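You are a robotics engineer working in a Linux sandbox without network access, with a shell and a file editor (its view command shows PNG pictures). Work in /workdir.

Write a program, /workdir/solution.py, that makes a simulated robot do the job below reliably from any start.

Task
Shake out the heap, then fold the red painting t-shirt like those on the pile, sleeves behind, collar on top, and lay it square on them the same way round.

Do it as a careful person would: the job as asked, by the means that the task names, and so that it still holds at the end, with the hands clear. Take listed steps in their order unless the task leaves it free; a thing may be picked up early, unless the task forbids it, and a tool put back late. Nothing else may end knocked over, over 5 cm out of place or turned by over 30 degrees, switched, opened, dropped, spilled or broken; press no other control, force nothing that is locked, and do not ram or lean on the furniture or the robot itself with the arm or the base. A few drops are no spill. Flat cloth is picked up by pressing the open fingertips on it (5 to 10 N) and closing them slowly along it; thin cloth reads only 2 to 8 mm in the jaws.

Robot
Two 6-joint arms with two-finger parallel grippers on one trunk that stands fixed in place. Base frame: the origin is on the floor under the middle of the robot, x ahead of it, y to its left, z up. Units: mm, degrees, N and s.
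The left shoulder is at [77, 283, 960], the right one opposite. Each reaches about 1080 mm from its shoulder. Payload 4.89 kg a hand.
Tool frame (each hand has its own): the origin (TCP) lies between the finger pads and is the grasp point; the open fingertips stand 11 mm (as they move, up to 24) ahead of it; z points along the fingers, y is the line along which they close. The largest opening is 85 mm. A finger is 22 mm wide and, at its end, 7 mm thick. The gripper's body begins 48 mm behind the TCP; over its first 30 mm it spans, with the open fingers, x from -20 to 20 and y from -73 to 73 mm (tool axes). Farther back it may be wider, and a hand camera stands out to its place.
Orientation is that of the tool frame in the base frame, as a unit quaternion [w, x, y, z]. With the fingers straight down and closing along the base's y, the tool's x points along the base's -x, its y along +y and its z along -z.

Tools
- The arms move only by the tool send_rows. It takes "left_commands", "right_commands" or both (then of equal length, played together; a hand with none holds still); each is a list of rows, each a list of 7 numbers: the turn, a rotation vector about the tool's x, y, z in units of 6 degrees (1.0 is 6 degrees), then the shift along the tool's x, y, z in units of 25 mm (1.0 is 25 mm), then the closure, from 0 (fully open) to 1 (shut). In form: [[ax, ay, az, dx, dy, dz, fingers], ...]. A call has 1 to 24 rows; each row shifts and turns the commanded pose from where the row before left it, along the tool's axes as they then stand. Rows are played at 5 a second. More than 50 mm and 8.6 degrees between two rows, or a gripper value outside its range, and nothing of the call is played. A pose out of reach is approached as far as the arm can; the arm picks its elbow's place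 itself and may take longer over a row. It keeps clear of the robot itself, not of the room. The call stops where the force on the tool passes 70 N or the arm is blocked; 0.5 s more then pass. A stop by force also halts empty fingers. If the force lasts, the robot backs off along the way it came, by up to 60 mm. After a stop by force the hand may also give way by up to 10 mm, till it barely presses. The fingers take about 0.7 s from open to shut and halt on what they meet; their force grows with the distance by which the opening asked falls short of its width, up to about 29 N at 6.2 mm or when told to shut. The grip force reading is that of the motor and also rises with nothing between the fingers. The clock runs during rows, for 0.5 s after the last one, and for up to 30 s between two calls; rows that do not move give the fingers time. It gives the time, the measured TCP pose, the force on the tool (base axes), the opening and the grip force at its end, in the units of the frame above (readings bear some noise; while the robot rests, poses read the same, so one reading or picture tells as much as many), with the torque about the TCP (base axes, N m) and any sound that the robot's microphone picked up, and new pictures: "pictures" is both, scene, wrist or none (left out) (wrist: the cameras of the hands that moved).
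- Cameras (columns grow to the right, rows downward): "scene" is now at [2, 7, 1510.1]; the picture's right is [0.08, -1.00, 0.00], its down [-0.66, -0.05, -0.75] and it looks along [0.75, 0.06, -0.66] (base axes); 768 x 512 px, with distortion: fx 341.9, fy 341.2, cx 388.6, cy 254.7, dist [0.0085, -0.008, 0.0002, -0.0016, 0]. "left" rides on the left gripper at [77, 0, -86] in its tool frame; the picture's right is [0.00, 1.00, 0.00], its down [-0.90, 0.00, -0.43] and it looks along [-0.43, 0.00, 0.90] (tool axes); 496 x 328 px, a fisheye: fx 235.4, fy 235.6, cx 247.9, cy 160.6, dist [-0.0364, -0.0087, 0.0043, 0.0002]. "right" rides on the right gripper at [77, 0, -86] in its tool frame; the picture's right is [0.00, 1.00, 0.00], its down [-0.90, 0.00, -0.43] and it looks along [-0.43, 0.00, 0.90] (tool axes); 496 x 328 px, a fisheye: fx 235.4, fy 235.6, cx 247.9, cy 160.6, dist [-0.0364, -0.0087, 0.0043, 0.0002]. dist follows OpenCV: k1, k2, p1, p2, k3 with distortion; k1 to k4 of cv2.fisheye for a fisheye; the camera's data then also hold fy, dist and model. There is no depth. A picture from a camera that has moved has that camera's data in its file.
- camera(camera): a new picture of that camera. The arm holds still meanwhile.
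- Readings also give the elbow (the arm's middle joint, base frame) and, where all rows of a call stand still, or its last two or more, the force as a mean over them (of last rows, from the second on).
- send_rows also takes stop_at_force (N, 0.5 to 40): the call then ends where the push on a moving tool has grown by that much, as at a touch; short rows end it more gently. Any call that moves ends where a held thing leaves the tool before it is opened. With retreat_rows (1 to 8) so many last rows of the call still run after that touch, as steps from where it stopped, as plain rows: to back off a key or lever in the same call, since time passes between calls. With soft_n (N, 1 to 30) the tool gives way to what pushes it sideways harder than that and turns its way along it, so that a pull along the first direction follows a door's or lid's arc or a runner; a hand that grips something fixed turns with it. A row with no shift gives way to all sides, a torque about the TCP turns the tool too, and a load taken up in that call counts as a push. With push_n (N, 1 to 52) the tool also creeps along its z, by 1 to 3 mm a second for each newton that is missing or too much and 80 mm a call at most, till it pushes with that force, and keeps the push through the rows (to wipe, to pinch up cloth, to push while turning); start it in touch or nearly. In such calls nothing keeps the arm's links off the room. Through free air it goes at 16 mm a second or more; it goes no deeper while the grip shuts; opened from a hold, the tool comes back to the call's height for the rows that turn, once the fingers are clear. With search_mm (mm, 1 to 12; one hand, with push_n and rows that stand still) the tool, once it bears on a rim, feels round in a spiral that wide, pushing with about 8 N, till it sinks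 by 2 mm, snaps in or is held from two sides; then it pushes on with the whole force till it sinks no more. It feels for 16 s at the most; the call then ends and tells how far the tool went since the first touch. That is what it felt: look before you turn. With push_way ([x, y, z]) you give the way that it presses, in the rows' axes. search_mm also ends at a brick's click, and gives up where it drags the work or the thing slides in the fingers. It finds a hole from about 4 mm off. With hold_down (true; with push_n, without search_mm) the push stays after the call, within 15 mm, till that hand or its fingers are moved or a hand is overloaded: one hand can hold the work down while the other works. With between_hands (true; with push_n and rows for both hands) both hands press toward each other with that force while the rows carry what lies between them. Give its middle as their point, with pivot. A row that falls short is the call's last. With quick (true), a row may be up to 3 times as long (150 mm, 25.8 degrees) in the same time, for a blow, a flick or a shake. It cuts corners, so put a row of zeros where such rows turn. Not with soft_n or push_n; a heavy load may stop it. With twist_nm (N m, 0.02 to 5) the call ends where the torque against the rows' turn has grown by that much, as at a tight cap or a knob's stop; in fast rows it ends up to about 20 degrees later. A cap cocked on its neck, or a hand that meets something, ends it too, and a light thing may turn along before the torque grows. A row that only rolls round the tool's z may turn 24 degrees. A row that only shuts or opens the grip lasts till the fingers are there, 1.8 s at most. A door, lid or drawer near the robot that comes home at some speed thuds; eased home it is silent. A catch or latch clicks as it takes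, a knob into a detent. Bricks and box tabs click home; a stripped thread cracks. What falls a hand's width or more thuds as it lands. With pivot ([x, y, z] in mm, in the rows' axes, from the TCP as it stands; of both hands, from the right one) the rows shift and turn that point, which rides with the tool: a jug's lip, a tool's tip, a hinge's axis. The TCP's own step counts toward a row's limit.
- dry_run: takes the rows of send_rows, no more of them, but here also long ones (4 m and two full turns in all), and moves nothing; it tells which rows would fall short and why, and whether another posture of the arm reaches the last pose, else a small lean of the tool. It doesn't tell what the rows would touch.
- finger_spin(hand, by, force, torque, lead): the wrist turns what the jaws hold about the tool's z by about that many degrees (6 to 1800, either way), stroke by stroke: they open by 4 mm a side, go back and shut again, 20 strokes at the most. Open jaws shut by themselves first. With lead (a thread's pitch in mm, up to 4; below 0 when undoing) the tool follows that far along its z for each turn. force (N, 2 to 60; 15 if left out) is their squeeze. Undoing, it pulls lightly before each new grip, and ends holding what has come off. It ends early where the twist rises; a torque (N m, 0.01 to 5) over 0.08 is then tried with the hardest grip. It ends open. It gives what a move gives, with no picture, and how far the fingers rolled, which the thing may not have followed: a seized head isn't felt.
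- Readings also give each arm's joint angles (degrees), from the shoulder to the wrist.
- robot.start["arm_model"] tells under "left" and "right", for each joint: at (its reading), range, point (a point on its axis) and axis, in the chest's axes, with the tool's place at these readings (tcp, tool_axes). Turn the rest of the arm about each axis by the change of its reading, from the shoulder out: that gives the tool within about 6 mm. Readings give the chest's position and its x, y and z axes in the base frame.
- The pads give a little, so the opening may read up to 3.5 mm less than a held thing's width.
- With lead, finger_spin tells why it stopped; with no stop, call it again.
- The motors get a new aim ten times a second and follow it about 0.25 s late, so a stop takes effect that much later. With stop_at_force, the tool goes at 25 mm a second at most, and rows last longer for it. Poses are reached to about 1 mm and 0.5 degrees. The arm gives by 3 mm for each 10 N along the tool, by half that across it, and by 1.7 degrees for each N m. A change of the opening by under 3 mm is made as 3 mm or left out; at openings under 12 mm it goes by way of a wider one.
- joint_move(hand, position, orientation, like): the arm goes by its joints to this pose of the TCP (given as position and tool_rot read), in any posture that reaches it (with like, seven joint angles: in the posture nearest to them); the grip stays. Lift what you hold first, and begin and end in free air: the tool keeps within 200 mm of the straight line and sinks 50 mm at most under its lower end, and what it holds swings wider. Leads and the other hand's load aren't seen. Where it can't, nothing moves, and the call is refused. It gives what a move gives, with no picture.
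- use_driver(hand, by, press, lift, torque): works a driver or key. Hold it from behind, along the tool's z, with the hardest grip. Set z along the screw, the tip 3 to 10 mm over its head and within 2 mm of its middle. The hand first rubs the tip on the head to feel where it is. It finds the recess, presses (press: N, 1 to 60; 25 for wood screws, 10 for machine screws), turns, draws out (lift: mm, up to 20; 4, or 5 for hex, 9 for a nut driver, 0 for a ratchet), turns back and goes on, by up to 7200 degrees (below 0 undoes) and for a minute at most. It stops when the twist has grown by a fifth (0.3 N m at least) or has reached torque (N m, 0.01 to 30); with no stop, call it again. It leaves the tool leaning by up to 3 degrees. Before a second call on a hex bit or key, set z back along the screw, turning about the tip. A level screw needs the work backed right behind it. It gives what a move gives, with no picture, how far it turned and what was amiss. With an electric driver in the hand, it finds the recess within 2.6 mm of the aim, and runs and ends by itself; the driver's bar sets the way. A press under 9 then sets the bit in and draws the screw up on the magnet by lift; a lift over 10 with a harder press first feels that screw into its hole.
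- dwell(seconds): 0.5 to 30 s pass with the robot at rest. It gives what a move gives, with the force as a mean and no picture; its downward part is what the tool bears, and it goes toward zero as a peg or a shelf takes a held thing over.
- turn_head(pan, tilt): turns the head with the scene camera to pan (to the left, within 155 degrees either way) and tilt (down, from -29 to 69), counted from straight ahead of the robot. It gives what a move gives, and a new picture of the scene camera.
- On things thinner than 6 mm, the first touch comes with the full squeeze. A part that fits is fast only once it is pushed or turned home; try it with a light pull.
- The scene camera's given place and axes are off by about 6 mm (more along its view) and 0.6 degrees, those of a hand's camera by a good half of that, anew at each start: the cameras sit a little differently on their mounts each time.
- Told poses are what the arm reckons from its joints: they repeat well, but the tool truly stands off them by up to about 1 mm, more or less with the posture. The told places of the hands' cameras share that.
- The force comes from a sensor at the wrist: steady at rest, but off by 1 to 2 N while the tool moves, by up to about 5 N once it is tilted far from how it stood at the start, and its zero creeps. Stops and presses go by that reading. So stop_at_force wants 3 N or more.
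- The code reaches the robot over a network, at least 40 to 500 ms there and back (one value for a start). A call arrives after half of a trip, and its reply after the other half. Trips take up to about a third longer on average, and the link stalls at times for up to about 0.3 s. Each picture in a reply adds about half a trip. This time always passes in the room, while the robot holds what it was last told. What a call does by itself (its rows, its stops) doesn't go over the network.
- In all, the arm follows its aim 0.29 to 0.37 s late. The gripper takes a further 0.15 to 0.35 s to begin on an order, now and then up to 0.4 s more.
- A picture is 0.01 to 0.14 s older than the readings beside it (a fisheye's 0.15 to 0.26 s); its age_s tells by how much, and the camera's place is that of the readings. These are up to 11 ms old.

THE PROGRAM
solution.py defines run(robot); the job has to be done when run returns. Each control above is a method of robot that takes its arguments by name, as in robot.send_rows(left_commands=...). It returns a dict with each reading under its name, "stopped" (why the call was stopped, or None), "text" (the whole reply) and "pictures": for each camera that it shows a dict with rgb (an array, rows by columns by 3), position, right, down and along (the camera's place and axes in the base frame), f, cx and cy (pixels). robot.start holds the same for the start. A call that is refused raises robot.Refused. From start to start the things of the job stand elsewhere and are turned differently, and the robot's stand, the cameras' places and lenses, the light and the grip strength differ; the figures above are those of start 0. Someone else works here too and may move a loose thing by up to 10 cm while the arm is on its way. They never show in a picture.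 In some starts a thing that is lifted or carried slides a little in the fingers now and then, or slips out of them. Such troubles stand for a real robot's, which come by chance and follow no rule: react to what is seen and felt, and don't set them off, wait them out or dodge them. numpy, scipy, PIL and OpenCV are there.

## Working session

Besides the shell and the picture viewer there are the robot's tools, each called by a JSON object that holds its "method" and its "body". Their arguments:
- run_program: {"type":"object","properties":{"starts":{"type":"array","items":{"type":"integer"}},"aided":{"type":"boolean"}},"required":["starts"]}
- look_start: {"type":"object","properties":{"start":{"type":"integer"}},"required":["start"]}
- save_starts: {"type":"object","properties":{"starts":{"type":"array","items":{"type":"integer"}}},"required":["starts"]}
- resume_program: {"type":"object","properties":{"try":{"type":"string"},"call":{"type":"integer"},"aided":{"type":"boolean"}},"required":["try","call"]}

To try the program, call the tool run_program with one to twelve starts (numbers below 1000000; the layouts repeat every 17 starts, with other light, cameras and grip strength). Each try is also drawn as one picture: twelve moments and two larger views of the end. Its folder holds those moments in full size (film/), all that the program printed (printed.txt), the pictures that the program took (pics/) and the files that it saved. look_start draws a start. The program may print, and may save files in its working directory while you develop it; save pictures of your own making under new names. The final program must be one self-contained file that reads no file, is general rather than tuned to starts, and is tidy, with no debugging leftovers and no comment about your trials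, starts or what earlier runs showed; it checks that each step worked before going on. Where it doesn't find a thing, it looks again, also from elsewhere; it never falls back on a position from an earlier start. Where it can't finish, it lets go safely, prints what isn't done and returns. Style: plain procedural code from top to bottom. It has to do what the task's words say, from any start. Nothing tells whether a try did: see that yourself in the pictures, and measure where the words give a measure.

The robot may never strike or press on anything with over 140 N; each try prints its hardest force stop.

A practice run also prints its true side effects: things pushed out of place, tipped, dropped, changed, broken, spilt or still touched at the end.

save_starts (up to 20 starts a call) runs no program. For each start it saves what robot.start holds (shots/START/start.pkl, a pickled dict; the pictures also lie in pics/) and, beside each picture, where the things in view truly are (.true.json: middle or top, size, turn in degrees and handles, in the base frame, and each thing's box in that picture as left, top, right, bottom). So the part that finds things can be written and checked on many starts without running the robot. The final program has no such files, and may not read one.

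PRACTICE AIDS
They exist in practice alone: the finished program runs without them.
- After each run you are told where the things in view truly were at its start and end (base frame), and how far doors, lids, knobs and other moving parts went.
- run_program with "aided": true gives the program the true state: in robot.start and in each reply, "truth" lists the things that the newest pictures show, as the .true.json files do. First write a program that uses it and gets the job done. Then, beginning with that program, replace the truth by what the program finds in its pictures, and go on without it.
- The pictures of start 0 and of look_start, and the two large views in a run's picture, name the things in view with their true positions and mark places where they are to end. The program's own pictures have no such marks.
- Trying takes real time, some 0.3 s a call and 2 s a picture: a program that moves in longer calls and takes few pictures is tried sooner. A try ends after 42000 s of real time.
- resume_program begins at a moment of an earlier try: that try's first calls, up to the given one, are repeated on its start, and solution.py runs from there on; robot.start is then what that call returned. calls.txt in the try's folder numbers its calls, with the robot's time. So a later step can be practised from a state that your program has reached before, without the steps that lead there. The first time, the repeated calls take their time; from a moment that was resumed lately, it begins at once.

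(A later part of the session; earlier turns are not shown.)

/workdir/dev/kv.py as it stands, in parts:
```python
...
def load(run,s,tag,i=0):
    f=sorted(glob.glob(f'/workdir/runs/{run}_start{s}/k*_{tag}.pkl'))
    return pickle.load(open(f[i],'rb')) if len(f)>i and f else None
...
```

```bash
    return at(point + rot.apply([0, 0, finger_length(0.0)]), 0.0)


def let_go():
    """Bring what the hands hold down onto the table, open them and lift them."""
    high = [hand for hand in HANDS if holds(hand) and pose(hand)[0][2] > 140.0]
    if high:
        hands = HANDS if length(pose('left')[0] - pose('right')[0]) < 520.0 else high
        shift = [S['near'] + 170.0, 265.0, 0.0] - np.mean([pose(hand)[0] for hand in hands], axis=0)
        over = {hand: pose(hand)[0] + at(shift, 0.0) for hand in hands}
        move(dict(step=60, **{hand: (point,) for hand, point in over.items()}),
             dict(step=60, **{hand: (at(point, 140.0),) for hand, point in over.items()}))
    move(opened(HANDS, 50.0), lifted(HANDS, 200.0))


def side_by_side(middle, angle, span, yaws, tilt=0.0, **pace):
    """A leg that puts the hands on either side of this point, across this heading."""
    return dict(**pace, **{hand: (middle + way(angle + 90.0) * SIDE[hand] * span / 2, lean(angle, tilt) * down(yaws[hand]))
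                           for hand in HANDS})


def carried_yaws(middle, angle, span):
    """The yaws with which the hands hold the cloth as they do now, when they stand across this heading."""
    turn = wrap(angle + 90.0 - heading(pose('left')[0] - pose('right')[0]))
    yaws = {}
    for hand in HANDS:
        easy = easy_yaw(hand, middle + way(angle + 90.0) * SIDE[hand] * span / 2)
        yaws[hand] = easy + np.clip(wrap(yaw_of(hand) + turn - easy), -145.0, 145.0)
    return yaws


def laying_poses(ends, toward, yaws, level, tilt, stroke):
    """The poses in which to let go of edges that were drawn toward this heading: the fingers
    point back along the cloth, as far as the arms allow."""
    inward, poses = inward_headings(ends), {}
    for hand, end in ends.items():
        upright = down(yaws[hand]) if inward[hand] is None else lean(inward[hand], 10.0) * down(yaws[hand])
        last = at(end + way(toward) * stroke, level + 30.0)
        for angle in np.arange(tilt, -1.0, -5.0):
            rot = lean(toward + 180.0, angle) * upright
            back = last - rot.apply([0, 0, 85.0])
            if min(distance(each, last - rot.apply([0, 0, 266.0])) for each in HANDS) > 320.0 \
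                    and arm_balls(hand, back, rot) is not None and kept_clear(hand, back, rot)[0] > back[0] - 10.0:
                break
        rot = lean(bearing(hand, end), lean_to_reach(hand, last - way(bearing(hand, end)) * 8.0, rot)) * rot
        slant = np.degrees(np.arccos(-rot.apply([0, 0, 1])[2]))
        dev_log('lay', hand, np.round(end[:2]), 'fingers', rot.apply([0, 0, 1]).round(2))  #dev
        poses[hand] = (at(end, level + 0.4 * slant) - rot.apply([0, 0, finger_length(0.0)]), rot)
    return poses


def stroke_and_leave(poses, stroke):
    """Legs that let go of the edges, stroke them flat and withdraw the fingers."""
    return [opened(poses), dict(step=18, **{hand: (place + stroke,) for hand, (place, _) in poses.items()}),
            dict(step=45, **{hand: (place + stroke - rot.apply([0, 0, 85.0]),) for hand, (place, rot) in poses.items()})]


def turn_over(ends, toward, height, aside, level, tilt):
    """Carry the held edges over in an arc to their ends. Gives the legs that leave them there."""
    finals = laying_poses(ends, toward, {hand: yaw_of(hand) - 2.0 * aside[hand] for hand in ends}, level, tilt, STROKE)
    legs = []
    for t in np.arange(1, 10) / 9:
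        s = 0.5 * t + 0.25 * (1 - np.cos(np.pi * t))
        legs.append(dict(step=100))
        for hand, (place, rot) in finals.items():
            start = pose(hand)
            turning = Slerp([0, 1], Rotation.concatenate([start[1], rot]))
            legs[-1][hand] = (start[0] + (place - start[0]) * s + UP * height * max(np.sin(np.pi * t), 0.0) ** 0.8, turning(s))
    move(*legs)
    check_hold(ends)
    return stroke_and_leave(finals, way(toward) * STROKE)


# ---------------------------------------------------------------- sliding the pile

def curve(start, end, toward, step):
    """Poses (point, heading) between two, moving always toward their heading plus this angle."""
    size = length(end[0] - start[0])
    knots = np.array([start[0], start[0] + way(start[1] + toward) * size / 3, end[0] - way(end[1] + toward) * size / 3, end[0]])
    poses = []
    for t in np.linspace(0.0, 1.0, int(size / step) + 2):
        point = np.array([(1 - t) ** 3, 3 * t * (1 - t) ** 2, 3 * t * t * (1 - t), t ** 3]) @ knots
        speed = np.array([(1 - t) ** 2, 2 * t * (1 - t), t * t]) @ np.diff(knots, axis=0)
        poses.append((point, start[1] + wrap(heading(speed) - toward - start[1])))
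    return poses


def outline(middle, angle, along, across):
    return np.array([middle + way(angle) * along * i / 2 + way(angle + 90.0) * across * j / 2
                     for i, j in ((1, 1), (1, 0), (1, -1), (-1, -1), (-1, 0), (-1, 1))])


def pile_pose():
    return S['pile']['middle'], S['pile']['angle']


def shirt_pose(cloth, angle):
    """The middle and heading of the folded shirt, which points about this way."""
    middle, turned = rectangle(points(cloth))[:2]
    return middle, angle + (turned - angle + 45.0) % 90.0 - 45.0


def see_pile(picture):
    """Note where the pile is now. Once the red shirt hides it, it is followed by that shirt."""
    if S['load']:
        offset, turn = S['load']
        middle, angle = shirt_pose(find_cloth([picture], S['pile_top'] + 10.0), S['pile']['angle'] + turn)
        S['pile'].update(middle=middle - spin(angle).apply(offset), angle=angle - turn)
        return
    pile = find_pile(picture, S['pile_top'] - 10.0)
    for aside in ([0.0, 150.0, 0.0], [0.0, -150.0, 0.0], [0.0, 350.0, 0.0]):
        pile = pile or find_pile(peer(S['pile']['middle'] + aside, 400.0), S['pile_top'] - 10.0)
    if pile is None:
        raise Trouble('lost sight of the pile')
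    S['pile'].update(middle=pile['middle'], angle=S['pile']['angle'] + (pile['angle'] - S['pile']['angle'] + 45.0) % 90.0 - 45.0)


def push_pile(poses, toward):
    """Slide the pile through these poses with the open left fingers and look at it. Gives that picture."""
    half = (S['pile']['width'] if toward % 180.0 else S['pile']['length']) / 2 + 14.0
    start = poses[0][0] - way(poses[0][1] + toward) * half
    turn = 0.0 if abs(wrap(poses[0][1] + toward - easy_yaw('left', start))) < 155.0 else 180.0

    def behind(middle, angle, back, z, step):
        rot = lean(angle + toward, 8.0) * down(angle + toward + turn)
        tips = at(middle - way(angle + toward) * (half + back), z + 4.5)
        return dict(left=(tips - rot.apply([0, 0, finger_length(85.0)]), rot, 0.0), step=step)

    move(behind(*poses[0], 35.0, 150.0, 110), behind(*poses[0], 35.0, 25.0, 45), behind(*poses[0], 30.0, 0.0, 15))
    move(behind(*poses[0], 0.0, 0.0, 15), *[behind(*each, 0.0, 0.0, 48) for each in poses[1:]])
    S['pile'].update(middle=poses[-1][0], angle=poses[-1][1])
    picture = peer(poses[-1][0], 420.0, behind(*poses[-1], 25.0, 10.0, 28), behind(*poses[-1], 35.0, 150.0, 60))
    see_pile(picture)
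    return picture


def way_to_packet(start, fold, angle):
    """The poses through which the pile slides sideways to just before the fold; None if there is no room."""
    size = S['pile']['length'] + 30.0, S['pile']['width'] + 20.0
    ways = []
    for gap in range(40, 161, 10):
        goal = fold - way(angle) * (gap + size[0] / 2)
        poses = curve(start, (goal, angle), -90.0, 40.0)
        corners = np.concatenate([outline(*each, *size) for each in poses]) - fold
        beside = corners[abs(corners @ way(angle + 90.0)) < 140.0]
        bend = np.max(abs(np.diff([each[1] for each in poses]))) / 40.0
        hands = [distance(hand, goal - way(angle) * 125.0 + way(angle + 90.0) * 100.0 * SIDE[hand]) for hand in HANDS]
        if np.max(beside @ way(angle)) < -15.0 and bend < 0.27 and (gap == 40 or goal[0] > 65.0 and min(hands) > 310.0):
            ways.append((gap + 300.0 * bend, poses))
    return min(ways, key=lambda each: each[0])[1] if ways else None


def fetch_pile(fold, angle):
    """Slide the pile to just before the folded shirt, where both hands reach it."""
    dev_mark('fetch')  #dev
    see_pile(peer(S['pile']['middle'], 400.0))
    S['home'] = pile_pose()
    for _ in range(4):
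        now = pile_pose()
        dev_log('fetch: along', round((now[0] - fold) @ way(angle)), 'across', round((now[0] - fold) @ way(angle + 90.0)), 'turn', round(now[1] - angle))  #dev
        if abs((now[0] - fold) @ way(angle + 90.0)) < 45.0:
            return
        for shift in (0, -30, 30, -60, 60, -90, 90, -120, 120, -150, -180):
            start = now[0] + way(now[1]) * shift, now[1]
            poses = way_to_packet(start, fold, angle)
            if poses:
                break
        else:
            raise Trouble('there is no room to slide the pile')
        dev_log('fetch: shift', shift, 'goal', poses[-1])  #dev
        toward = -90.0 if shift == 0 else 0.0 if shift > 0 else 180.0
        if shift:
            poses = curve(now, (start[0] + way(now[1] + toward) * 15.0, now[1]), toward, 40.0)
        push_pile(poses, toward)
    raise Trouble('the pile did not slide')


def return_pile():
    """Slide the pile back to where it was. Gives the last picture of it, if it had to be moved."""
    dev_mark('return')  #dev
    home, picture = S['home'], None
    for tolerance in (24.0, 24.0, 24.0, 30.0, 36.0, 42.0):
        now = pile_pose()
        off, turn = home[0] - now[0], wrap(home[1] - now[1])
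        dev_log('return: off', off.round(), 'turn', round(turn))  #dev
        if length(off) < tolerance:
            S['home'] = None
            return picture
        along, across = off @ way(now[1] + turn / 2), off @ way(now[1] + turn / 2 + 90.0)
        toward = 90.0 * np.sign(across) if abs(across) > min(abs(along), 100.0) else 90.0 - 90.0 * np.sign(along)
        far, aside = (abs(across), -along * np.sign(across)) if toward % 180.0 else (abs(along), across * np.sign(along))
        turn = np.clip(turn, -far / 6.0, far / 6.0)
        aside = np.clip(aside, -far * far / 2000.0, far * far / 2000.0)
        ahead = now[1] + turn / 2 + toward
        goal = now[0] + way(ahead) * far + way(ahead + 90.0) * aside, now[1] + turn
        picture = push_pile(curve(now, goal, toward, 40.0), toward)
    raise Trouble('the pile did not slide back')


# ---------------------------------------------------------------- finding the work

def near_line():
    """The nearest line across the table on which both hands can work in comfort."""
    for x in np.arange(35.0, 300.0, 5.0):
        line = [np.array([x, y, 0.0]) for y in range(40, 481, 40)]
        if all(distance(hand, point) > 300.0 for hand in HANDS for point in line) and \
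                S['turn'].inv().apply(line[0])[0] + S['origin'][0] > 295.0:
            break
    return x


def find_work():
    """Find the table and the heap and the pile on it, and feel how high the table and the pile are."""
    set_frame(0.0, [0.0, 0.0, 0.0], 1e4)
    picture = call('camera', camera='scene')['pictures']['scene']
    table = find_table(picture)
    for pan, tilt in ((0, 50), (-30, 45), (30, 45), (-60, 40), (60, 40)):
        if table is None:
            picture = call('turn_head', pan=pan, tilt=tilt)['pictures']['scene']
            table = find_table(picture)
    if table is None:
        raise Trouble('found no table with a red shirt on it')
    set_frame(*table)
    heap = points(find_cloth([picture], 50.0))
    move(dict(step=70, **{hand: (at(pose(hand)[0] - [30.0, 0.0, 0.0], 270.0),) for hand in HANDS}))
    for y in (650.0, 950.0, 350.0):
        pile = find_pile(peer(np.array([220.0, y, 0.0]), 400.0), 36.0)
        if pile:
            break
    else:
        raise Trouble('found no pile of folded shirts')
    spots = [pile['middle'] + aside for aside in ([60.0, -235.0, 0.0], [-50.0, -235.0, 0.0], [235.0, 0.0, 0.0])]
    bare = max(spots, key=lambda spot: min(np.min(np.linalg.norm(heap - spot, axis=1)), 60.0))
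    felt = feel_height(bare, 0.0) - 2.0
    dev_log('table felt', round(felt + S['origin'][2], 1), bare.round())  #dev
    set_frame(table[0], table[1] + UP * felt, table[2])
    S['pile_top'] = feel_height(pile['middle'], 40.0) + 2.0
    dev_log('pile felt', round(S['pile_top'], 1))  #dev
    S['pile'] = find_pile(peer(pile['middle'], 400.0, lifted(['left'], 150.0)), S['pile_top'] - 10.0) or pile
    S['near'] = near_line()


def choose_place():
    """Where the neck of the flat shirt is to lie, and the heading of its hem: on the table,
    beside the pile, and neither too far from the arms nor too near them."""
    necks = np.array([[x, y, 0.0] for x in range(10, 281, 10) for y in range(220, 351, 10)])
    pile, places = S['pile'], []
    for angle in range(-28, 13, 4):
        def spot(along, across):
            return necks + way(angle) * along + way(angle + 90.0) * across

        def reach(along, across):
            return np.array([np.linalg.norm((spot(along, across * SIDE[hand]) - S['base'][hand])[:, :2], axis=1) for hand in HANDS])

        far = np.maximum(reach(440.0, 155.0), reach(488.0, 85.0)).max(axis=0)
        near = reach(-35.0, 100.0).min(axis=0)
        lead = (pile['middle'] - spot(70.0, 0.0)) @ way(0.75 * angle + 0.25 * pile['angle'])
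        excesses = [(far - 880.0, 0.5), (far - 1020.0, 3), (far - 1050.0, 20), (430.0 - near, 0.5), (325.0 - near, 20),
                    (265.0 - reach(-80.0, 155.0).min(axis=0), 20), (lead - 10.0, 1), (-50.0 - lead, 0.5),
                    (35.0 - spot(48.0, -155.0)[:, 0], 10), (35.0 - spot(48.0, 155.0)[:, 0], 10), (80.0 - spot(70.0, 0.0)[:, 0], 10),
                    (spot(500.0, 85.0)[:, 0] + 100.0 - S['wall'], 3), (25.0 - spot(456.0, -175.0)[:, 1], 10),
                    (20.0 - spot(100.0, -235.0)[:, 1], 5)]
        excesses += [(45.0 - off_pile(spot(*tip)), 5) for tip in ((40.0, 220.0), (134.0, 260.0), (217.0, 207.0), (456.0, 175.0))]
        cost = sum(np.maximum(excess, 0.0) * weight for excess, weight in excesses)
        cost += 2.0 * abs(angle) + 1.5 * abs(angle - pile['angle'])
        places.append((cost.min(), necks[np.argmin(cost)], float(angle)))
    dev_log('place', min(places, key=lambda place: place[0]))  #dev
    return min(places, key=lambda place: place[0])[1:]


# ---------------------------------------------------------------- shaking out and spreading

def some_tip(cloth):
    """A tip by which the left hand can lift the shirt however it lies: at the collar, if that is known."""
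    cells = points(morph(on_table(cloth), cv2.MORPH_ERODE, 14.0))
    reach = np.linalg.norm((cells - S['base']['left'])[:, :2], axis=1)
    cells = cells[(reach > 320.0) & (reach < 980.0) & (abs(off_pile(cells) - 5.0) > 38.0)]
    if not len(cells):
        raise Trouble('no part of the shirt can be taken')
    outward = cells - S['shirt']
    point = cells[np.argmax(np.linalg.norm(outward, axis=1) if S['collar'] is None else outward @ way(S['collar']))]
    return point + unit(point - S['shirt']) * 12.0, heading(point - S['shirt'])


def take_tip(cloth, tip, angle):
    point = tip - way(angle) * 22.0
    level = S['pile_top'] + 6.0 if off_pile(point) < 0.0 else 5.0
    pinch(cloth, dict(left=(point, angle + 90.0)), gap=60.0, level=level, right=parked())
    S.update(untouched=False, collar=None, load=None)


def take_tips(cloth, tips):
    tips = [dev_check(hand, *tip, None) for hand, tip in zip(HANDS, tips)]  #dev
    pinch(cloth, {hand: (tip - way(angle) * 24.0, angle + 90.0) for hand, (tip, angle) in zip(HANDS, tips)}, gap=50.0, level=5.0)


def shake_out(cloth, tip):
    """Lift the shirt by this tip, shake it and lay it down as a rope. Gives its outline and its two ends."""
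    dev_mark('heap')  #dev
    take_tip(cloth, *tip)
    spot = np.array([S['near'] + 130.0, 260.0, 0.0])
    ends = [np.array([x, y, 0.0]) for x in range(45, 300, 10) for y in range(40, 91, 10)]
    end = min(ends, key=lambda end: end[0] + 2.0 * end[1] + 999.0 * (min(distance(hand, end) for hand in HANDS) < 320.0))
    start = np.array([425.0, end[1] + np.sqrt(600.0 ** 2 - (425.0 - end[0]) ** 2), 0.0])
    ahead = unit(end - start)
    rot = down(bearing('left', spot) + np.clip(wrap(yaw_of('left') - bearing('left', spot)), -60.0, 60.0))
    held = pose('left')[0]
    clear = at(held, 500.0) if off_pile(held) < 0.0 else at(held * 0.6 + spot * 0.4, 250.0)
    shakes = [dict(left=(at(spot, z),), step=149) for z in (465.0, 605.0, 465.0, 605.0, 465.0, 585.0)]
    move(dict(left=(clear,), step=70), dict(left=(at(spot, 585.0), rot), step=90))
    move(*shakes, dict(left=(at(start, 585.0), lean(0.0, 25.0) * rot), step=65))
    check_hold(['left'])
    dev_mark('rope')  #dev
    move(*[dict(left=(at(start + ahead * far, z), lean(0.0, tilt) * rot), step=step)
           for far, z, tilt, step in ((20.0, 535.0, 25.0, 55), (280.0, 330.0, 10.0, 70), (480.0, 130.0, 0.0, 75), (600.0, 38.0, 0.0, 55))])
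    check_hold(['left'])
    away = dict(left=(at(start * 0.6 + end * 0.4, 260.0),), step=120)
    cloth = survey((start + end) / 2, opened(['left']), lifted(['left']), away)[0]
    return cloth, [corner(on_table(cloth), heading(ahead * sign)) for sign in (-1.0, 1.0)]


def swing_and_lay(middle):
    """Lift the cloth by both hands, swing it out and lay it down beyond the hands. Then look at it."""
    span = min(length(pose('left')[0] - pose('right')[0]) - 10.0, 385.0)
    yaws = carried_yaws(middle, 0.0, span)

    def both(ahead, z, tilt, **pace):
        return side_by_side(middle + [ahead, 0.0, z], 0.0, span, yaws, tilt, **pace)

    top, fast, out = 423.0, dict(step=149, turn=25), 285.0
    while out > 200.0 and any(distance(hand, both(out, top, 0.0)[hand][0]) > 980.0 for hand in HANDS):
        out -= 5.0
    move(raised(HANDS, 40.0), both(out, top, 30.0, step=70))
    check_hold(HANDS)
    move(both(out - 285.0, top, 0.0, rows=2, **fast), dict(rows=1), both(out, top + 10.0, 30.0, rows=2, **fast), dict(rows=2),
         both(out - 50.0, 297.0, 25.0, **fast), both(out * 0.55, 175.0, 16.0, **fast), both(out * 0.25, 80.0, 8.0, **fast),
         both(0.0, 34.0, 0.0, step=35))
    check_hold(HANDS)
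    return survey(middle + [200.0, 0.0, 0.0], opened(HANDS), lifted(HANDS))


def spread_out(cloth, tips):
    """Swing the shirt out by two tips, and take new hold till its hem lies open at the far side."""
    middle = np.array([S['near'], 265.0, 0.0])
    middle[0] -= np.clip(distance('right', middle + [300.0, -210.0, 0.0]) - 950.0, 0.0, 20.0)
    for attempt in range(4):
        take_tips(cloth, tips)
        dev_mark('diag' if attempt == 0 and D['tag'] == 'rope' else 'sleeves')  #dev
        cloth, pictures = swing_and_lay(middle)
        hem = hem_corners(cloth, 0.0)
        if hem:
            return cloth, pictures, hem
        side = 1.0 if corner(cloth, 0.0)[0][1] > middle[1] else -1.0
        tips = [corner(on_table(cloth), side * angle) for angle in (25.0, -105.0)][::int(side)]
    raise Trouble('the hem did not come to lie open')


def lay_flat(cloth, hem):
    """Lift the shirt by both corners of its hem, shake it and lay it down smooth, collar first.
    Before that it is dipped onto its back, which lets the sleeves fall open."""
    neck, angle = choose_place()
    across = unit(hem[0] - hem[1])
    outward = heading(across) - 90.0
    pinch(cloth, {hand: (point - across * SIDE[hand] * 20.0 - way(outward) * 13.0, outward) for hand, point in zip(HANDS, hem)})
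    dev_mark('flat')  #dev
    span = length(pose('left')[0] - pose('right')[0])
    yaws = carried_yaws(neck + way(angle) * 200.0, angle, span)

    def both(along, z, tilt, step):
        return side_by_side(at(neck + way(angle) * along, z), angle, span, yaws, tilt, step=step)

    if OPT['dip']:  #dev
        far = 220.0
        while far > 140.0 and any(distance(hand, both(far, 0.0, 0.0, 0)[hand][0]) > 925.0 for hand in HANDS):
            far -= 10.0
        shakes = [both(far, z, 30.0, 149) for z in (420.0, 520.0, 420.0, 510.0)]
        move(raised(HANDS, 40.0), both(far, 510.0, 30.0, 70), *shakes, pictures='scene')
        check_hold(HANDS)
        move(both(far - 20.0, 455.0, 28.0, 60), both(far * 0.45, 370.0, 15.0, 70), both(-60.0, OPT['dip'], 0.0, 70), pictures='scene')
        move(both(-80.0, 530.0, 0.0, OPT['rise']), dict(rows=1), pictures='scene')
    else:  #dev
        shakes = [both(-80.0, z, 0.0, 149) for z in (430.0, 550.0, 430.0, 530.0)]  #dev
        move(raised(HANDS, 40.0), both(170.0, 330.0, 20.0, 70), both(-80.0, 530.0, 0.0, 70), *shakes, dict(rows=2), pictures='scene')  #dev
    check_hold(HANDS)
    move(both(-55.0, 465.0, 0.0, 70), both(70.0, 398.0, 15.0, 72), both(208.0, 314.0, 25.0, 82), both(355.0, 177.0, 12.0, 70),
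         both(422.0, 75.0, 0.0, 62), both(440.0, 34.0, 0.0, 25))
    check_hold(HANDS)
    cloth, pictures = survey(neck + way(angle) * 230.0, opened(HANDS), lifted(HANDS))
    return cloth, pictures, measure(cloth, angle, 0.52)


def lies_flat(shape):
    """Whether this is the outline of a smooth t-shirt with its collar at the near end."""
    _, _, size, slices = shape
    dev_shape('flat', *shape)  #dev
    body, shoulders = abs(slices[slices[:, 0] > 255.0, 1:]), abs(slices[5:9, 1:])
    return 448.0 < size < 505.0 and np.all(abs(body - 177.0) < 24.0) and np.all(shoulders > 150.0) and slices[0, 1] - slices[0, 2] < 260.0


def open_out():
    """Shake the shirt out and spread it face down with its hem at the far side. Gives its outline and shape."""
    dev_mark('heap')  #dev
    cloth = look_for_shirt()
    if S['untouched']:
        tip = loose_end(cloth)
    else:
        cloth, (tip, _) = shake_out(cloth, some_tip(cloth))
    for _ in range(2):
        cloth, tips = shake_out(cloth, tip)
        for _ in range(3):
            cloth, pictures, hem = spread_out(cloth, tips)
            dev_log('spots', paint_spots(pictures, cloth))  #dev
            if paint_spots(pictures, cloth) >= 3:
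                break
            cloth, pictures, shape = lay_flat(cloth, hem)
            dev_log('spots', paint_spots(pictures, cloth), 'area', cloth.sum() * CELL ** 2)  #dev
            if paint_spots(pictures, cloth) >= 3:
                break
            if lies_flat(shape):
                return cloth, shape
            dev_log('NOT FLAT')  #dev
            tips = [corner(on_table(cloth), shape[1] + 110.0 * SIDE[hand]) for hand in HANDS]
        else:
            raise Trouble('the shirt did not come to lie smooth')
        # The front lies up. Shaken out by its other sleeve, the shirt lands the other way up.
        tip = corner(on_table(cloth), 115.0)
    raise Trouble('the shirt did not come to lie face down')


# ---------------------------------------------------------------- folding and stacking

def insist(good, fault):
    """A fault is a reason to begin again; in the last attempt it is only reported."""
    dev_log('insist', bool(good), fault)  #dev
    if not good and not S['last']:
        raise Trouble(fault)
    if not good:
        print('Not as it should be: %s.' % fault)


def fold_side(cloth, shape, side, part):
    """Fold the sleeve or the hem of one side of the shirt onto its back."""
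    neck, angle, size, slices = shape
    ahead, outward = way(angle), way(angle + 90.0 * side)
    fold = S['pile']['width'] / 2 + OPT['fold']
    if part == 'sleeve':
        tip = corner(cloth & ~beyond(neck + ahead * size * 0.55, angle), angle + 100.0 * side)[0]
        start = tip - outward * 24.0 + ahead * np.clip(140.0 - (tip - neck) @ ahead, -15.0, 15.0)
        end = start + outward * (2 * fold + 38.0 - (tip + start - 2 * neck) @ outward) - ahead * 12.0
        end += ahead * max(65.0 - (end - neck) @ ahead, 0.0)
    else:
        tip = corner(cloth & beyond(neck + ahead * size * 0.7, angle), angle + 55.0 * side)[0]
        start = tip - outward * 13.0 - ahead * 22.0
        end = neck + ahead * (size - 22.0) + outward * (2 * fold + 10.0 - np.median(slices[-12:, 1] - slices[-12:, 2]) / 2)
    inside = max(18.0 - start[1], 0.0) / abs(outward[1])
    start, end = start - outward * inside, end + outward * inside

    def strain(hand):
        reaches = np.array([distance(hand, start), distance(hand, end - outward * 170.0)])
        return np.sum(np.maximum(reaches - 870.0, 0.0) + 10.0 * np.maximum(310.0 - reaches, 0.0) + 0.1 * abs(reaches - 600.0))

    dev_mark(part + 'RL'[side > 0])  #dev
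    hand = min(HANDS, key=strain)
    aloft = np.array([pose('left')[0][0] - 40.0, max(start[1] + 280.0, end[1] + 380.0), 300.0])
    other = dict(right=parked()) if hand == 'left' else dict(left=(aloft,))
    aside = pinch(cloth, {hand: (start, angle + 90.0)}, **other)
    legs = turn_over({hand: end}, angle - 90.0 * side, 22.0 + 0.2 * length(end - start), aside, 17.0, 35.0)
    return survey(neck + ahead * size / 2, *legs, level=8.0)[0]


def fold_sides(cloth, shape):
    """Fold both sides with their sleeves onto the back, so that a strip as wide as the pile is left."""
    S['collar'] = shape[1] + 180.0
    for side in (-1, 1):
        for part in ('sleeve', 'hem'):
            cloth = fold_side(cloth, shape, side, part)
    shape = measure(cloth, shape[1])
    dev_shape('strip', *shape)  #dev
    _, _, size, slices = shape
    width = np.median(slices[:24, 1] - slices[:24, 2])
    insist(size > 435.0 and -10.0 < width - S['pile']['width'] < 36.0 and np.max(abs(slices[:, 1:])) < width / 2 + 18.0,
           'the sides are not folded in evenly')
    return cloth, shape


def near_corners(cloth, shape, inset):
    """For each hand, a point just inside the corner of the cloth's near end."""
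    origin, angle, _, slices = shape
    ahead, left = way(angle), way(angle + 90.0)
    cells, corners = points(cloth) - origin, {}
    for hand, edge in zip(HANDS, np.median(slices[1:6, 1:], axis=0)):
        across = SIDE[hand] * np.clip(abs(edge) - 22.0, 76.0, 98.0)
        corners[hand] = origin + left * across + ahead * (np.percentile(cells[abs(cells @ left - across) < 12.0] @ ahead, 1.0) + inset)
    return corners


def check_packet(cloth, angle):
    """Check that the folded shirt has the pile's size and that nothing sticks out. Gives its shape."""
    shape = measure(cloth, angle)
    dev_shape('packet', *shape)  #dev
    _, _, size, slices = shape
    sides = abs(np.median(slices[:, 1:], axis=0))
    insist(abs(size - S['pile']['length'] - 22.0) < 24.0 and abs(sides.sum() - S['pile']['width'] - 10.0) < 23.0,
           'the folded shirt is not the size of those on the pile')
    dev_log('out', (abs(slices[:, 1:]).max(axis=0) - sides).round(), 'fill', round(cloth.sum() * CELL ** 2 / size / sides.sum(), 2))  #dev
    insist(np.all(abs(slices[:, 1:]) < sides + 14.0) and cloth.sum() * CELL ** 2 > 0.86 * size * sides.sum(),
           'the folded shirt is not square, or something sticks out of it')
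    return shape


def fold_in_half(cloth, shape):
    """Carry the shoulders over the hem, so that the shirt gets the pile's length with its collar on top."""
    dev_mark('half')  #dev
    origin, angle = shape[:2]
    ahead, left = way(angle), way(angle + 90.0)
    grips = near_corners(cloth, shape, 18.0)
    aside = pinch(cloth, {hand: (point, angle) for hand, point in grips.items()}, gap=52.0, level=8.0)
    S['collar'] = angle
    far = 2 * (S['pile']['length'] + OPT['longer']) - 15.0
    ends = {hand: fingertips(hand) + ahead * (far - 2 * (point - origin) @ ahead) + left * SIDE[hand] * 4.0 for hand, point in grips.items()}
    back = 0.0
    while any(distance(hand, end + ahead * (STROKE - back)) > 1055.0 for hand, end in ends.items()):
        back += 10.0
    if back:
        dev_log('back', back)  #dev
        move(raised(HANDS, 12.0), dict(step=30, **{hand: (pose(hand)[0] + UP * 15.0 - ahead * (back + 10.0),) for hand in HANDS}))
    legs = turn_over({hand: end - ahead * back for hand, end in ends.items()}, angle, OPT['arch'], aside, 28.0, 20.0)
    cloth = find_cloth([peer(origin + ahead * (far * 0.75 - back), 380.0, *legs)], 16.0)
    return cloth, check_packet(cloth, angle)


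def lift_onto_pile(cloth, shape):
    """Lift the folded shirt by both corners of its fold and lay it, collar first, on the pile before it."""
    dev_mark('draw')  #dev
    fold, angle, size, _ = shape
    pinch(cloth, {hand: (point, angle) for hand, point in near_corners(cloth, shape, 20.0).items()}, gap=55.0, level=12.0)
    middle, last = pile_pose()
    packet = fold + way(angle) * (size / 2 - OPT['draw_short'])
    ends = {hand: middle + spin(last - angle).apply(fingertips(hand) - packet + way(angle + 90.0) * SIDE[hand] * 6.0) for hand in HANDS}
    yaws = {hand: yaw_of(hand) + last - angle for hand in HANDS}
    finals = laying_poses(ends, last + 180.0, yaws, S['pile_top'] + 14.0, 0.0, OPT['draw_stroke'])
    start, end = at(pose('left')[0] + pose('right')[0], 0.0) / 2, at(finals['left'][0] + finals['right'][0], 0.0) / 2
    path, far = curve((start, angle), (end, last), 180.0, 5.0), length(end - start)
    legs = []
    for togo, height in [(far - 8.0, 0.0)] + OPT['draw_path']:
        t = max(1.0 - togo / far, 0.03)
        point, course = path[int(t * (len(path) - 1))]
        legs.append(dict(step=70 if legs else 45))
        for hand, (place, rot) in finals.items():
            turning = Slerp([0, 1], Rotation.concatenate([pose(hand)[1], rot]))
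            aside = spin(course - angle).apply(pose(hand)[0] - start) * (1 - t) + spin(course - last).apply(place - end) * t
            legs[-1][hand] = (at(point + aside, place[2] + height), turning(t))
    move(*legs[:4], pictures='scene')
    check_hold(HANDS)
    move(*legs[4:], dict(step=20, **finals))
    check_hold(HANDS)
    dev_mark('laid')  #dev
    return peer(middle, 430.0, *stroke_and_leave(finals, way(last + 180.0) * OPT['draw_stroke']))


def check_stack(picture):
    """Check that the folded shirt lies square on the pile, and note how it lies."""
    cloth = find_cloth([picture], S['pile_top'] + 10.0)
    dev_final(cloth, pile_pose(), picture)  #dev
    middle, angle = shirt_pose(cloth, S['pile']['angle'])
    offset, turn = spin(-angle).apply(middle - S['pile']['middle']), angle - S['pile']['angle']
    check_packet(cloth, angle)
    insist(np.max(abs(offset)) + abs(turn) < 20.0 and pile_showing(picture, cloth) < 1200.0, 'the shirt does not lie square on the pile')
    S['load'] = offset, turn


def clear_up():
    """Let go. If the pile is not in its place, take the shirt off it and slide it back."""
    dev_mark('clear')  #dev
    let_go()
    if S['home'] is None:
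        return
    cloth = look_for_shirt()
    if np.min(off_pile(points(cloth))) < 15.0:
        take_tip(cloth, *some_tip(cloth))
        spot = at([min(S['pile']['middle'][0] + 330.0, S['wall'] - 200.0), 270.0], 0.0)
        rot = lean(0.0, 25.0) * down(yaw_of('left'))
        move(dict(left=(at(pose('left')[0], 480.0), rot), step=70), dict(left=(at(spot - [50.0, 0.0, 0.0], 480.0),), step=70))
        move(dict(left=(at(spot, 90.0),), step=70), opened(['left'], 60.0), dict(left=(at(spot, 220.0),)))
        S['shirt'] = spot
    see_pile(peer(S['pile']['middle'], 400.0))
    return_pile()


def do_job():
    cloth, shape = open_out()
    cloth, shape = fold_sides(cloth, shape)
    cloth, shape = fold_in_half(cloth, shape)
    dev_force('packet')  #dev
    fetch_pile(*shape[:2])
    check_stack(lift_onto_pile(cloth, shape))
    dev_force('laid')  #dev
    picture = return_pile()
    S['collar'] = S['pile']['angle']
    if picture:
        check_stack(picture)
    dev_force('home')  #dev


def run(robot):
    S.update(robot=robot, now=dict(robot.start), pressed=dict.fromkeys(HANDS, 0.0), untouched=True, collar=None, home=None, load=None,
             closure={hand: max(closure_for(robot.start[hand + '_finger_gap']), 0.0) for hand in HANDS})
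    try:
        find_work()
    except (Trouble, robot.Refused) as trouble:
        print('Nothing is done: %s.' % trouble)
        return
    for attempt in range(ATTEMPTS):
        S['last'] = attempt == ATTEMPTS - 1
        dev_attempt(attempt)  #dev
        try:
            if attempt:
                clear_up()
            do_job()
            print('The red t-shirt lies folded on the pile.')
            return
        except (Trouble, robot.Refused) as trouble:
            print('Attempt %d stopped: %s.' % (attempt + 1, trouble))
            dev_log('TROUBLE', D['tag'], trouble)  #dev
    print('Not done: the red t-shirt does not lie neatly folded on the pile.')
    try:
        clear_up()
    except (Trouble, robot.Refused) as trouble:
        print('Could not clear up: %s.' % trouble)
E
python3 - <<'E'
a=open('/workdir/dev/a_base.py').read()
a=a.replace('''CELL = 2.0 ''','''GIVE = 0.3                      # how far an arm gives for each newton along its tool
STROKE = 28.0                   # how far the fingers stroke an edge that they have laid down
ATTEMPTS = 4
CELL = 2.0 ''')
open('/workdir/dev/a_base.py','w').write(a)
z=open('/workdir/dev/z_dev.py').read()
head=z[:z.index('LOW=')]
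mid=z[z.index('def dev_log'):z.index('def dev_final')]
z=head+'''FULL=[(235,100),(225,215),(190,215),(130,165),(60,92),(12,25)]
NEAR=[(240,90),(230,180),(195,182),(130,148),(60,86),(12,24)]
OPT=dict(fold=13.0,longer=30.0,arch=140.0,draw_short=5.0,draw_stroke=30.0,draw_path=FULL,dip=240.,rise=70,by_position=2,force=None,deadline=8000,lenient=False)
class Stop(Exception): pass
'''+mid+'''def dev_push_pinch(targets,poses):
    for hand in targets:
        call('send_rows',push_n=8.0,pictures='none',push_way=poses[hand][3].inv().apply(-UP).tolist(),**{hand+'_commands':[[0,0,0,0,0,0,1.0]]})
        S['pressed'][hand],S['closure'][hand]=4.0,1.0
def dev_force(where):
    if OPT['force']==where:
        OPT['force']=None; D['forced']=True; raise Trouble('forced at '+where)
def dev_attempt(n):
    D['attempt']=n
    if OPT['lenient']: S['last']=True
def dev_final(cloth,pile,picture):
    D['tag']='fin'
    m,a,l,w=rectangle(points(cloth)); d=m-pile[0]
    s='final off %.0f %.0f turn %.0f size %.0f x %.0f fill %.2f green %d'%(d@way(pile[1]),d@way(pile[1]+90),wrap(a-pile[1]),l,w,cloth.sum()*CELL**2/l/w,pile_showing(picture,cloth))
    dev_log(s); print(s)
    call('camera',camera='scene')
real_run=run
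def run(robot):
    D['log']=open('log.txt','w'); D['t0']=time.time(); D['start']=int(os.getcwd().split('start')[-1])
    OPT.update(VARIANTS.get(D['start'],{})); dev_log(OPT)
    try: real_run(robot)
    except Stop: print('dev deadline in',D['tag'])
    except Exception:
        dev_log(traceback.format_exc()); print(D['tag'],traceback.format_exc().strip().split('\\n')[-1][:200])
'''
z=z.replace('''def dev_mark(tag): D['tag']=tag''','''def dev_mark(tag):
    if D.get('attempt') and (time.time()-D['t0']>OPT['deadline'] or D.get('forced') and tag=='sleeveR'): raise Stop()
    D['tag']=tag''')
z=z.replace("'fetch','draw','laid','return','fin'","'fetch','draw','laid','return','fin','clear'")
open('/workdir/dev/z_dev.py','w').write(z)
f=open('/workdir/dev/fake.py').read()
f=f.replace("            if push_n: s.cmd[h]=p+R.apply([0,0,4])","            z=G['in_frame'](p)[2]; s.r[h+'_force']=[0,0,7.0 if z<45 or (z<95 and G['D']['tag'] in('clear','heap')) else 0.0]\n            if push_n: s.cmd[h]=p+R.apply([0,0,4])\n            elif n==4 and cm[h][-1][6]==1 and cm[h][0][6]<1: s.cmd[h]=p+R.apply([0,0,2.1])")
f=f.replace("            if tag=='laid':","            if tag in('clear','rope'): s.on=False\n            if tag=='clear': s.poly=put(P['left'],0,[(70,-35),(125,-35),(125,35),(70,35),(40,100),(-60,95),(-90,0),(-60,-95),(40,-100)])\n            if tag=='laid':")
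f=f.replace("not in('fetch','return')","not in('fetch','return')").replace("np.clip(b,-225,225)) for b,d in SH]); s.lim=[-225,225]","np.clip(b,-275,275)) for b,d in SH]); s.lim=[-275,275]")
f=f.replace(r"grep -h '^place\|^fetch\|^shift .* goal\|^return\|^back' log.txt",r"grep -h '^place\|^fetch\|^return\|^back\|TROUBLE\|Error' log.txt")
open('/workdir/dev/fake.py','w').write(f)
E
echo "VARIANTS={1:dict(force='laid'),2:dict(force='home'),3:dict(force='packet')}" > v.py; ./mk.sh a_base.py b_see.py c_steps.py z_dev.py v.py; (timeout 500 python3 -u fake.py 0 1 > /tmp/f0.txt 2>&1 & timeout 500 python3 -u fake.py 2 3 > /tmp/f1.txt 2>&1; wait); cat /tmp/f0.txt /tmp/f1.txt | cut -c1-420
```

```text
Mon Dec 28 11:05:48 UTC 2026
0 Attempt 1 stopped: the cloth is out of reach of the left hand.
Attempt 2 stopped: the cloth is out of reach of the left hand.
Attempt 3 stopped: the cloth is out of reach of the left hand.
Attempt 4 stopped: the cloth is out of reach of the left hand.
Not done: the red t-shirt does not lie neatly folded on the pile.
    t 27.1 calls 17 arms 355 ('heap', 8, 5, [5, 6], [[360.0, 102.0, 245.0], [46.0, -345.0, 270.0]]) near 35.0 bad 0 []
TROUBLE heap the cloth is out of reach of the left hand|TROUBLE heap the cloth is out of reach of the left hand|TROUBLE heap the cloth is out of reach of the left hand|TROUBLE heap the cloth is out of reach of the left hand|
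1 Attempt 1 stopped: the sides are not folded in evenly.
Attempt 2 stopped: the sides are not folded in evenly.
Attempt 3 stopped: the sides are not folded in evenly.
Not as it should be: the sides are not folded in evenly.
Not as it should be: the folded shirt is not the size of those on the pile.
final off 5 -0 turn 0 size 260 x 227 fill 1.00 green 0
Attempt 4 stopped: forced at laid.
Not done: the red t-shirt does not lie neatly folded on the pile.
    t 564.6 calls 253 arms 95 ('half', 226, 2, [8, 8], [[214.0, 352.0, 30.0], [189.0, 177.0, 30.0]]) near 70.0 bad 0 []
place ((130.19994451142614), ([160., 270.,   0.]), -8.0)|TROUBLE hemL the sides are not folded in evenly|place ((130.19994451142614), ([160., 270.,   0.]), -8.0)|TROUBLE hemL the sides are not folded in evenly|place ((130.19994451142614), ([160., 270.,   0.]), -8.0)|TROUBLE hemL the sides are not folded in evenly|place ((130.19994451142614), ([160., 270.,   0.]), -8.0)|fetch: along -313 across 470 turn 22|fetch: shif
2 Attempt 1 stopped: the cloth is out of reach of the left hand.
Attempt 2 stopped: the cloth is out of reach of the left hand.
Attempt 3 stopped: the sides are not folded in evenly.
Not as it should be: the sides are not folded in evenly.
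Not as it should be: the folded shirt is not the size of those on the pile.
final off 6 1 turn 0 size 260 x 227 fill 1.00 green 0
final off 6 1 turn 0 size 260 x 228 fill 1.00 green 0
Attempt 4 stopped: forced at home.
Not done: the red t-shirt does not lie neatly folded on the pile.
    t 317.1 calls 144 arms 37 ('half', 123, 1, [9, 8], [[217.0, 338.0, 136.0], [197.0, 165.0, 135.0]]) near 35.0 bad 0 []
TROUBLE heap the cloth is out of reach of the left hand|TROUBLE heap the cloth is out of reach of the left hand|place ((108.911605619538), ([ 90., 270.,   0.]), -8.0)|TROUBLE hemL the sides are not folded in evenly|place ((108.911605619538), ([ 90., 270.,   0.]), -8.0)|fetch: along -256 across 474 turn 16|fetch: shift 0 goal (([218.81867573, 247.14193111,   0.        ]), -7.|fetch: along -176 across 16 turn 0|return:
3 Attempt 1 stopped: the sides are not folded in evenly.
Attempt 2 stopped: the sides are not folded in evenly.
Attempt 3 stopped: the sides are not folded in evenly.
Not as it should be: the sides are not folded in evenly.
Not as it should be: the folded shirt is not the size of those on the pile.
Attempt 4 stopped: forced at packet.
Not done: the red t-shirt does not lie neatly folded on the pile.
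    t 538.9 calls 239 arms 37 ('half', 235, 1, [9, 8], [[236.0, 338.0, 136.0], [216.0, 165.0, 135.0]]) near 35.0 bad 0 []
place ((184.19114678065796), ([110., 270.,   0.]), -8.0)|TROUBLE hemL the sides are not folded in evenly|place ((184.19114678065796), ([110., 270.,   0.]), -8.0)|TROUBLE hemL the sides are not folded in evenly|place ((184.19114678065796), ([110., 270.,   0.]), -8.0)|TROUBLE hemL the sides are not folded in evenly|place ((184.19114678065796), ([110., 270.,   0.]), -8.0)|TROUBLE half forced at packet|
```

```bash
cd /tmp/f; grep -A2 '^shape' x_start3/log.txt | head -8 | cut -c1-200; grep -B6 -m1 TROUBLE x_start0/log.txt | cut -c1-200; grep -B3 -m1 TROUBLE x_start2/log.txt | cut -c1-200; grep -h -m1 '^pose left' /workdir/runs/01[12]*/log.txt | tr '\n' ' '; cd /workdir/dev; python3 - <<'E'
import json,pickle,numpy as np
G={}; exec(open('/workdir/solution.py').read(),G)
for n in range(17):
    st=pickle.load(open(f'/workdir/shots/{n}/start.pkl','rb')); t=G['find_table'](st['pictures']['scene'])
    if t is None: print(n,None); continue
    G['set_frame'](*t)
    o=[x for x in json.load(open(f'/workdir/shots/{n}/pics/000_scene.true.json'))['things'] if x['name'].startswith('red paint')][0]
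    K=[G['in_frame'](k) for k in o['own_corners']]
    print(n,G['in_frame'](o['centre']).round()[:2],K[2].round()[:2],round(G['distance']('left',K[2])),round(G['distance']('right',K[2])))
E
```

```text
shape flat [114. 269.] -8.0 len 449 
     L [111, 152, 177, 206, 233, 260, 268, 252, 237, 222, 173, 173, 172, 174, 172, 173, 174, 174, 174, 174, 176, 175] 
     R [-111, -151, -181, -206, -234, -261, -268, -253, -238, -221, -172, -173, -172, -173, -174, -173, -174, -173, -175, -174, -174, -176]
--
shape strip [117. 269.] -8.0 len 444 
     L [86, 103, 105, 105, 105, 106, 105, 105, 105, 105, 105, 105, 106, 105, 106, 106, 105, 106, 105, 105, 106] 
     R [-85, -103, -105, -106, -106, -105, -106, -105, -106, -106, -105, -105, -105, -105, -105, -105, -105, -105, -106, -105, -105]
--
#7 start send11 real 0 sim 13.1 l:[218, 734, 40] g3 f0.2 F[0, 0, 7] r:[46, -345, 296] g85.0 f0.1 F[0, 0, 0] STOP force 
pile felt 18.0
#8 start send6 real 0 sim 15.1 l:[218, 677, 300] g85.0 f0.2 F[0, 0, 0] r:[46, -345, 270] g85.0 f0.1 F[0, 0, 0]  
pile [218. 736.   0.] 8.200151812718303 [243. 225.] [0.046, 0.003, 0.0, 0.003] 1.0
#9 heap send7 real 0 sim 17.3 l:[360, 102, 245] g85.0 f0.2 F[0, 0, 0] r:[46, -345, 270] g85.0 f0.1 F[0, 0, 0]  
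#10 heap send3 real 1 sim 18.7 l:[424, 209, 245] g85.0 f0.2 F[0, 0, 0] r:[46, -345, 270] g85.0 f0.1 F[0, 0, 0]  
TROUBLE heap the cloth is out of reach of the left hand
pile [205. 728.   0.] 8.070762833968388 [243. 225.] [0.046, 0.003, 0.0, 0.003] 1.0
#9 heap send7 real 1 sim 17.9 l:[396, 108, 245] g85.0 f0.1 F[0, 0, 0] r:[609, -463, 270] g85.0 f0.1 F[0, 0, 0]  
#10 heap send2 real 1 sim 19.1 l:[463, 96, 245] g85.0 f0.1 F[0, 0, 0] r:[609, -463, 270] g85.0 f0.1 F[0, 0, 0]  
TROUBLE heap the cloth is out of reach of the left hand
pose left [428. 167.] aside, lean (0.0, 0) pose left [455. 193.] aside, lean (0.0, 0) pose left [402. 142.] aside, lean (0.0, 0) pose left [461. 193.] aside, lean (0.0, 0) pose left [472. 149.] aside, lean (0.0, 21) pose left [514. 195.] aside, lean (0.0, 0) pose left [485. 167.] aside, lean (0.0, 9) pose left [428. 174.] aside, lean (0.0, 0) pose left [441. 203.] aside, lean (0.0, 0) pose left [394. 139.] aside, lean (0.0, 0) pose left [368. 138.] aside, lean (0.0, 0) pose left [440. 115.] aside, lean (0.0, 0) pose left [426. 170.] aside, lean (0.0, 0) pose left [402. 133.] aside, lean (0.0, 0) pose left [476. 118.] aside, lean (0.0, 0) pose left [414. 160.] aside, lean (0.0, 0) pose left [457. 189.] aside, lean (0.0, 0) pose left [542. 164.] aside, lean (0.0, 0) pose left [503. 194.] aside, lean (0.0, 0) pose left [481. 167.] aside, lean (0.0, 6) pose left [424. 151.] aside, lean (0.0, 0) pose left [449. 181.] aside, lean (0.0, 0) pose left [367. 132.] aside, lean (0.0, 0) pose left [429. 126.] aside, lean (0.0, 0) 0 [348. 157.] [454. 154.] 905 966
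1 [316. 137.] [420. 110.] 735 813
2 [352. 175.] [458. 181.] 872 698
3 [387. 135.] [491. 109.] 891 639
4 [308. 171.] [407. 129.] 709 748
5 [374. 174.] [480. 188.] 796 787
6 [381. 178.] [479. 135.] 996 551
7 [431. 122.] [535. 145.] 900 955
8 [425. 165.] [527. 197.] 721 875
9 [396. 198.] [498. 169.] 956 700
10 [340. 183.] [443. 157.] 894 953
11 [368. 171.] [472. 189.] 758 1035
12 [310. 147.] [404.  95.] 714 725
13 [326. 112.] [432. 114.] 874 1116
14 [281. 123.] [387. 127.] 723 709
15 [433. 158.] [536. 183.] 885 954
16 [322. 136.] [422. 101.] 677 749
```

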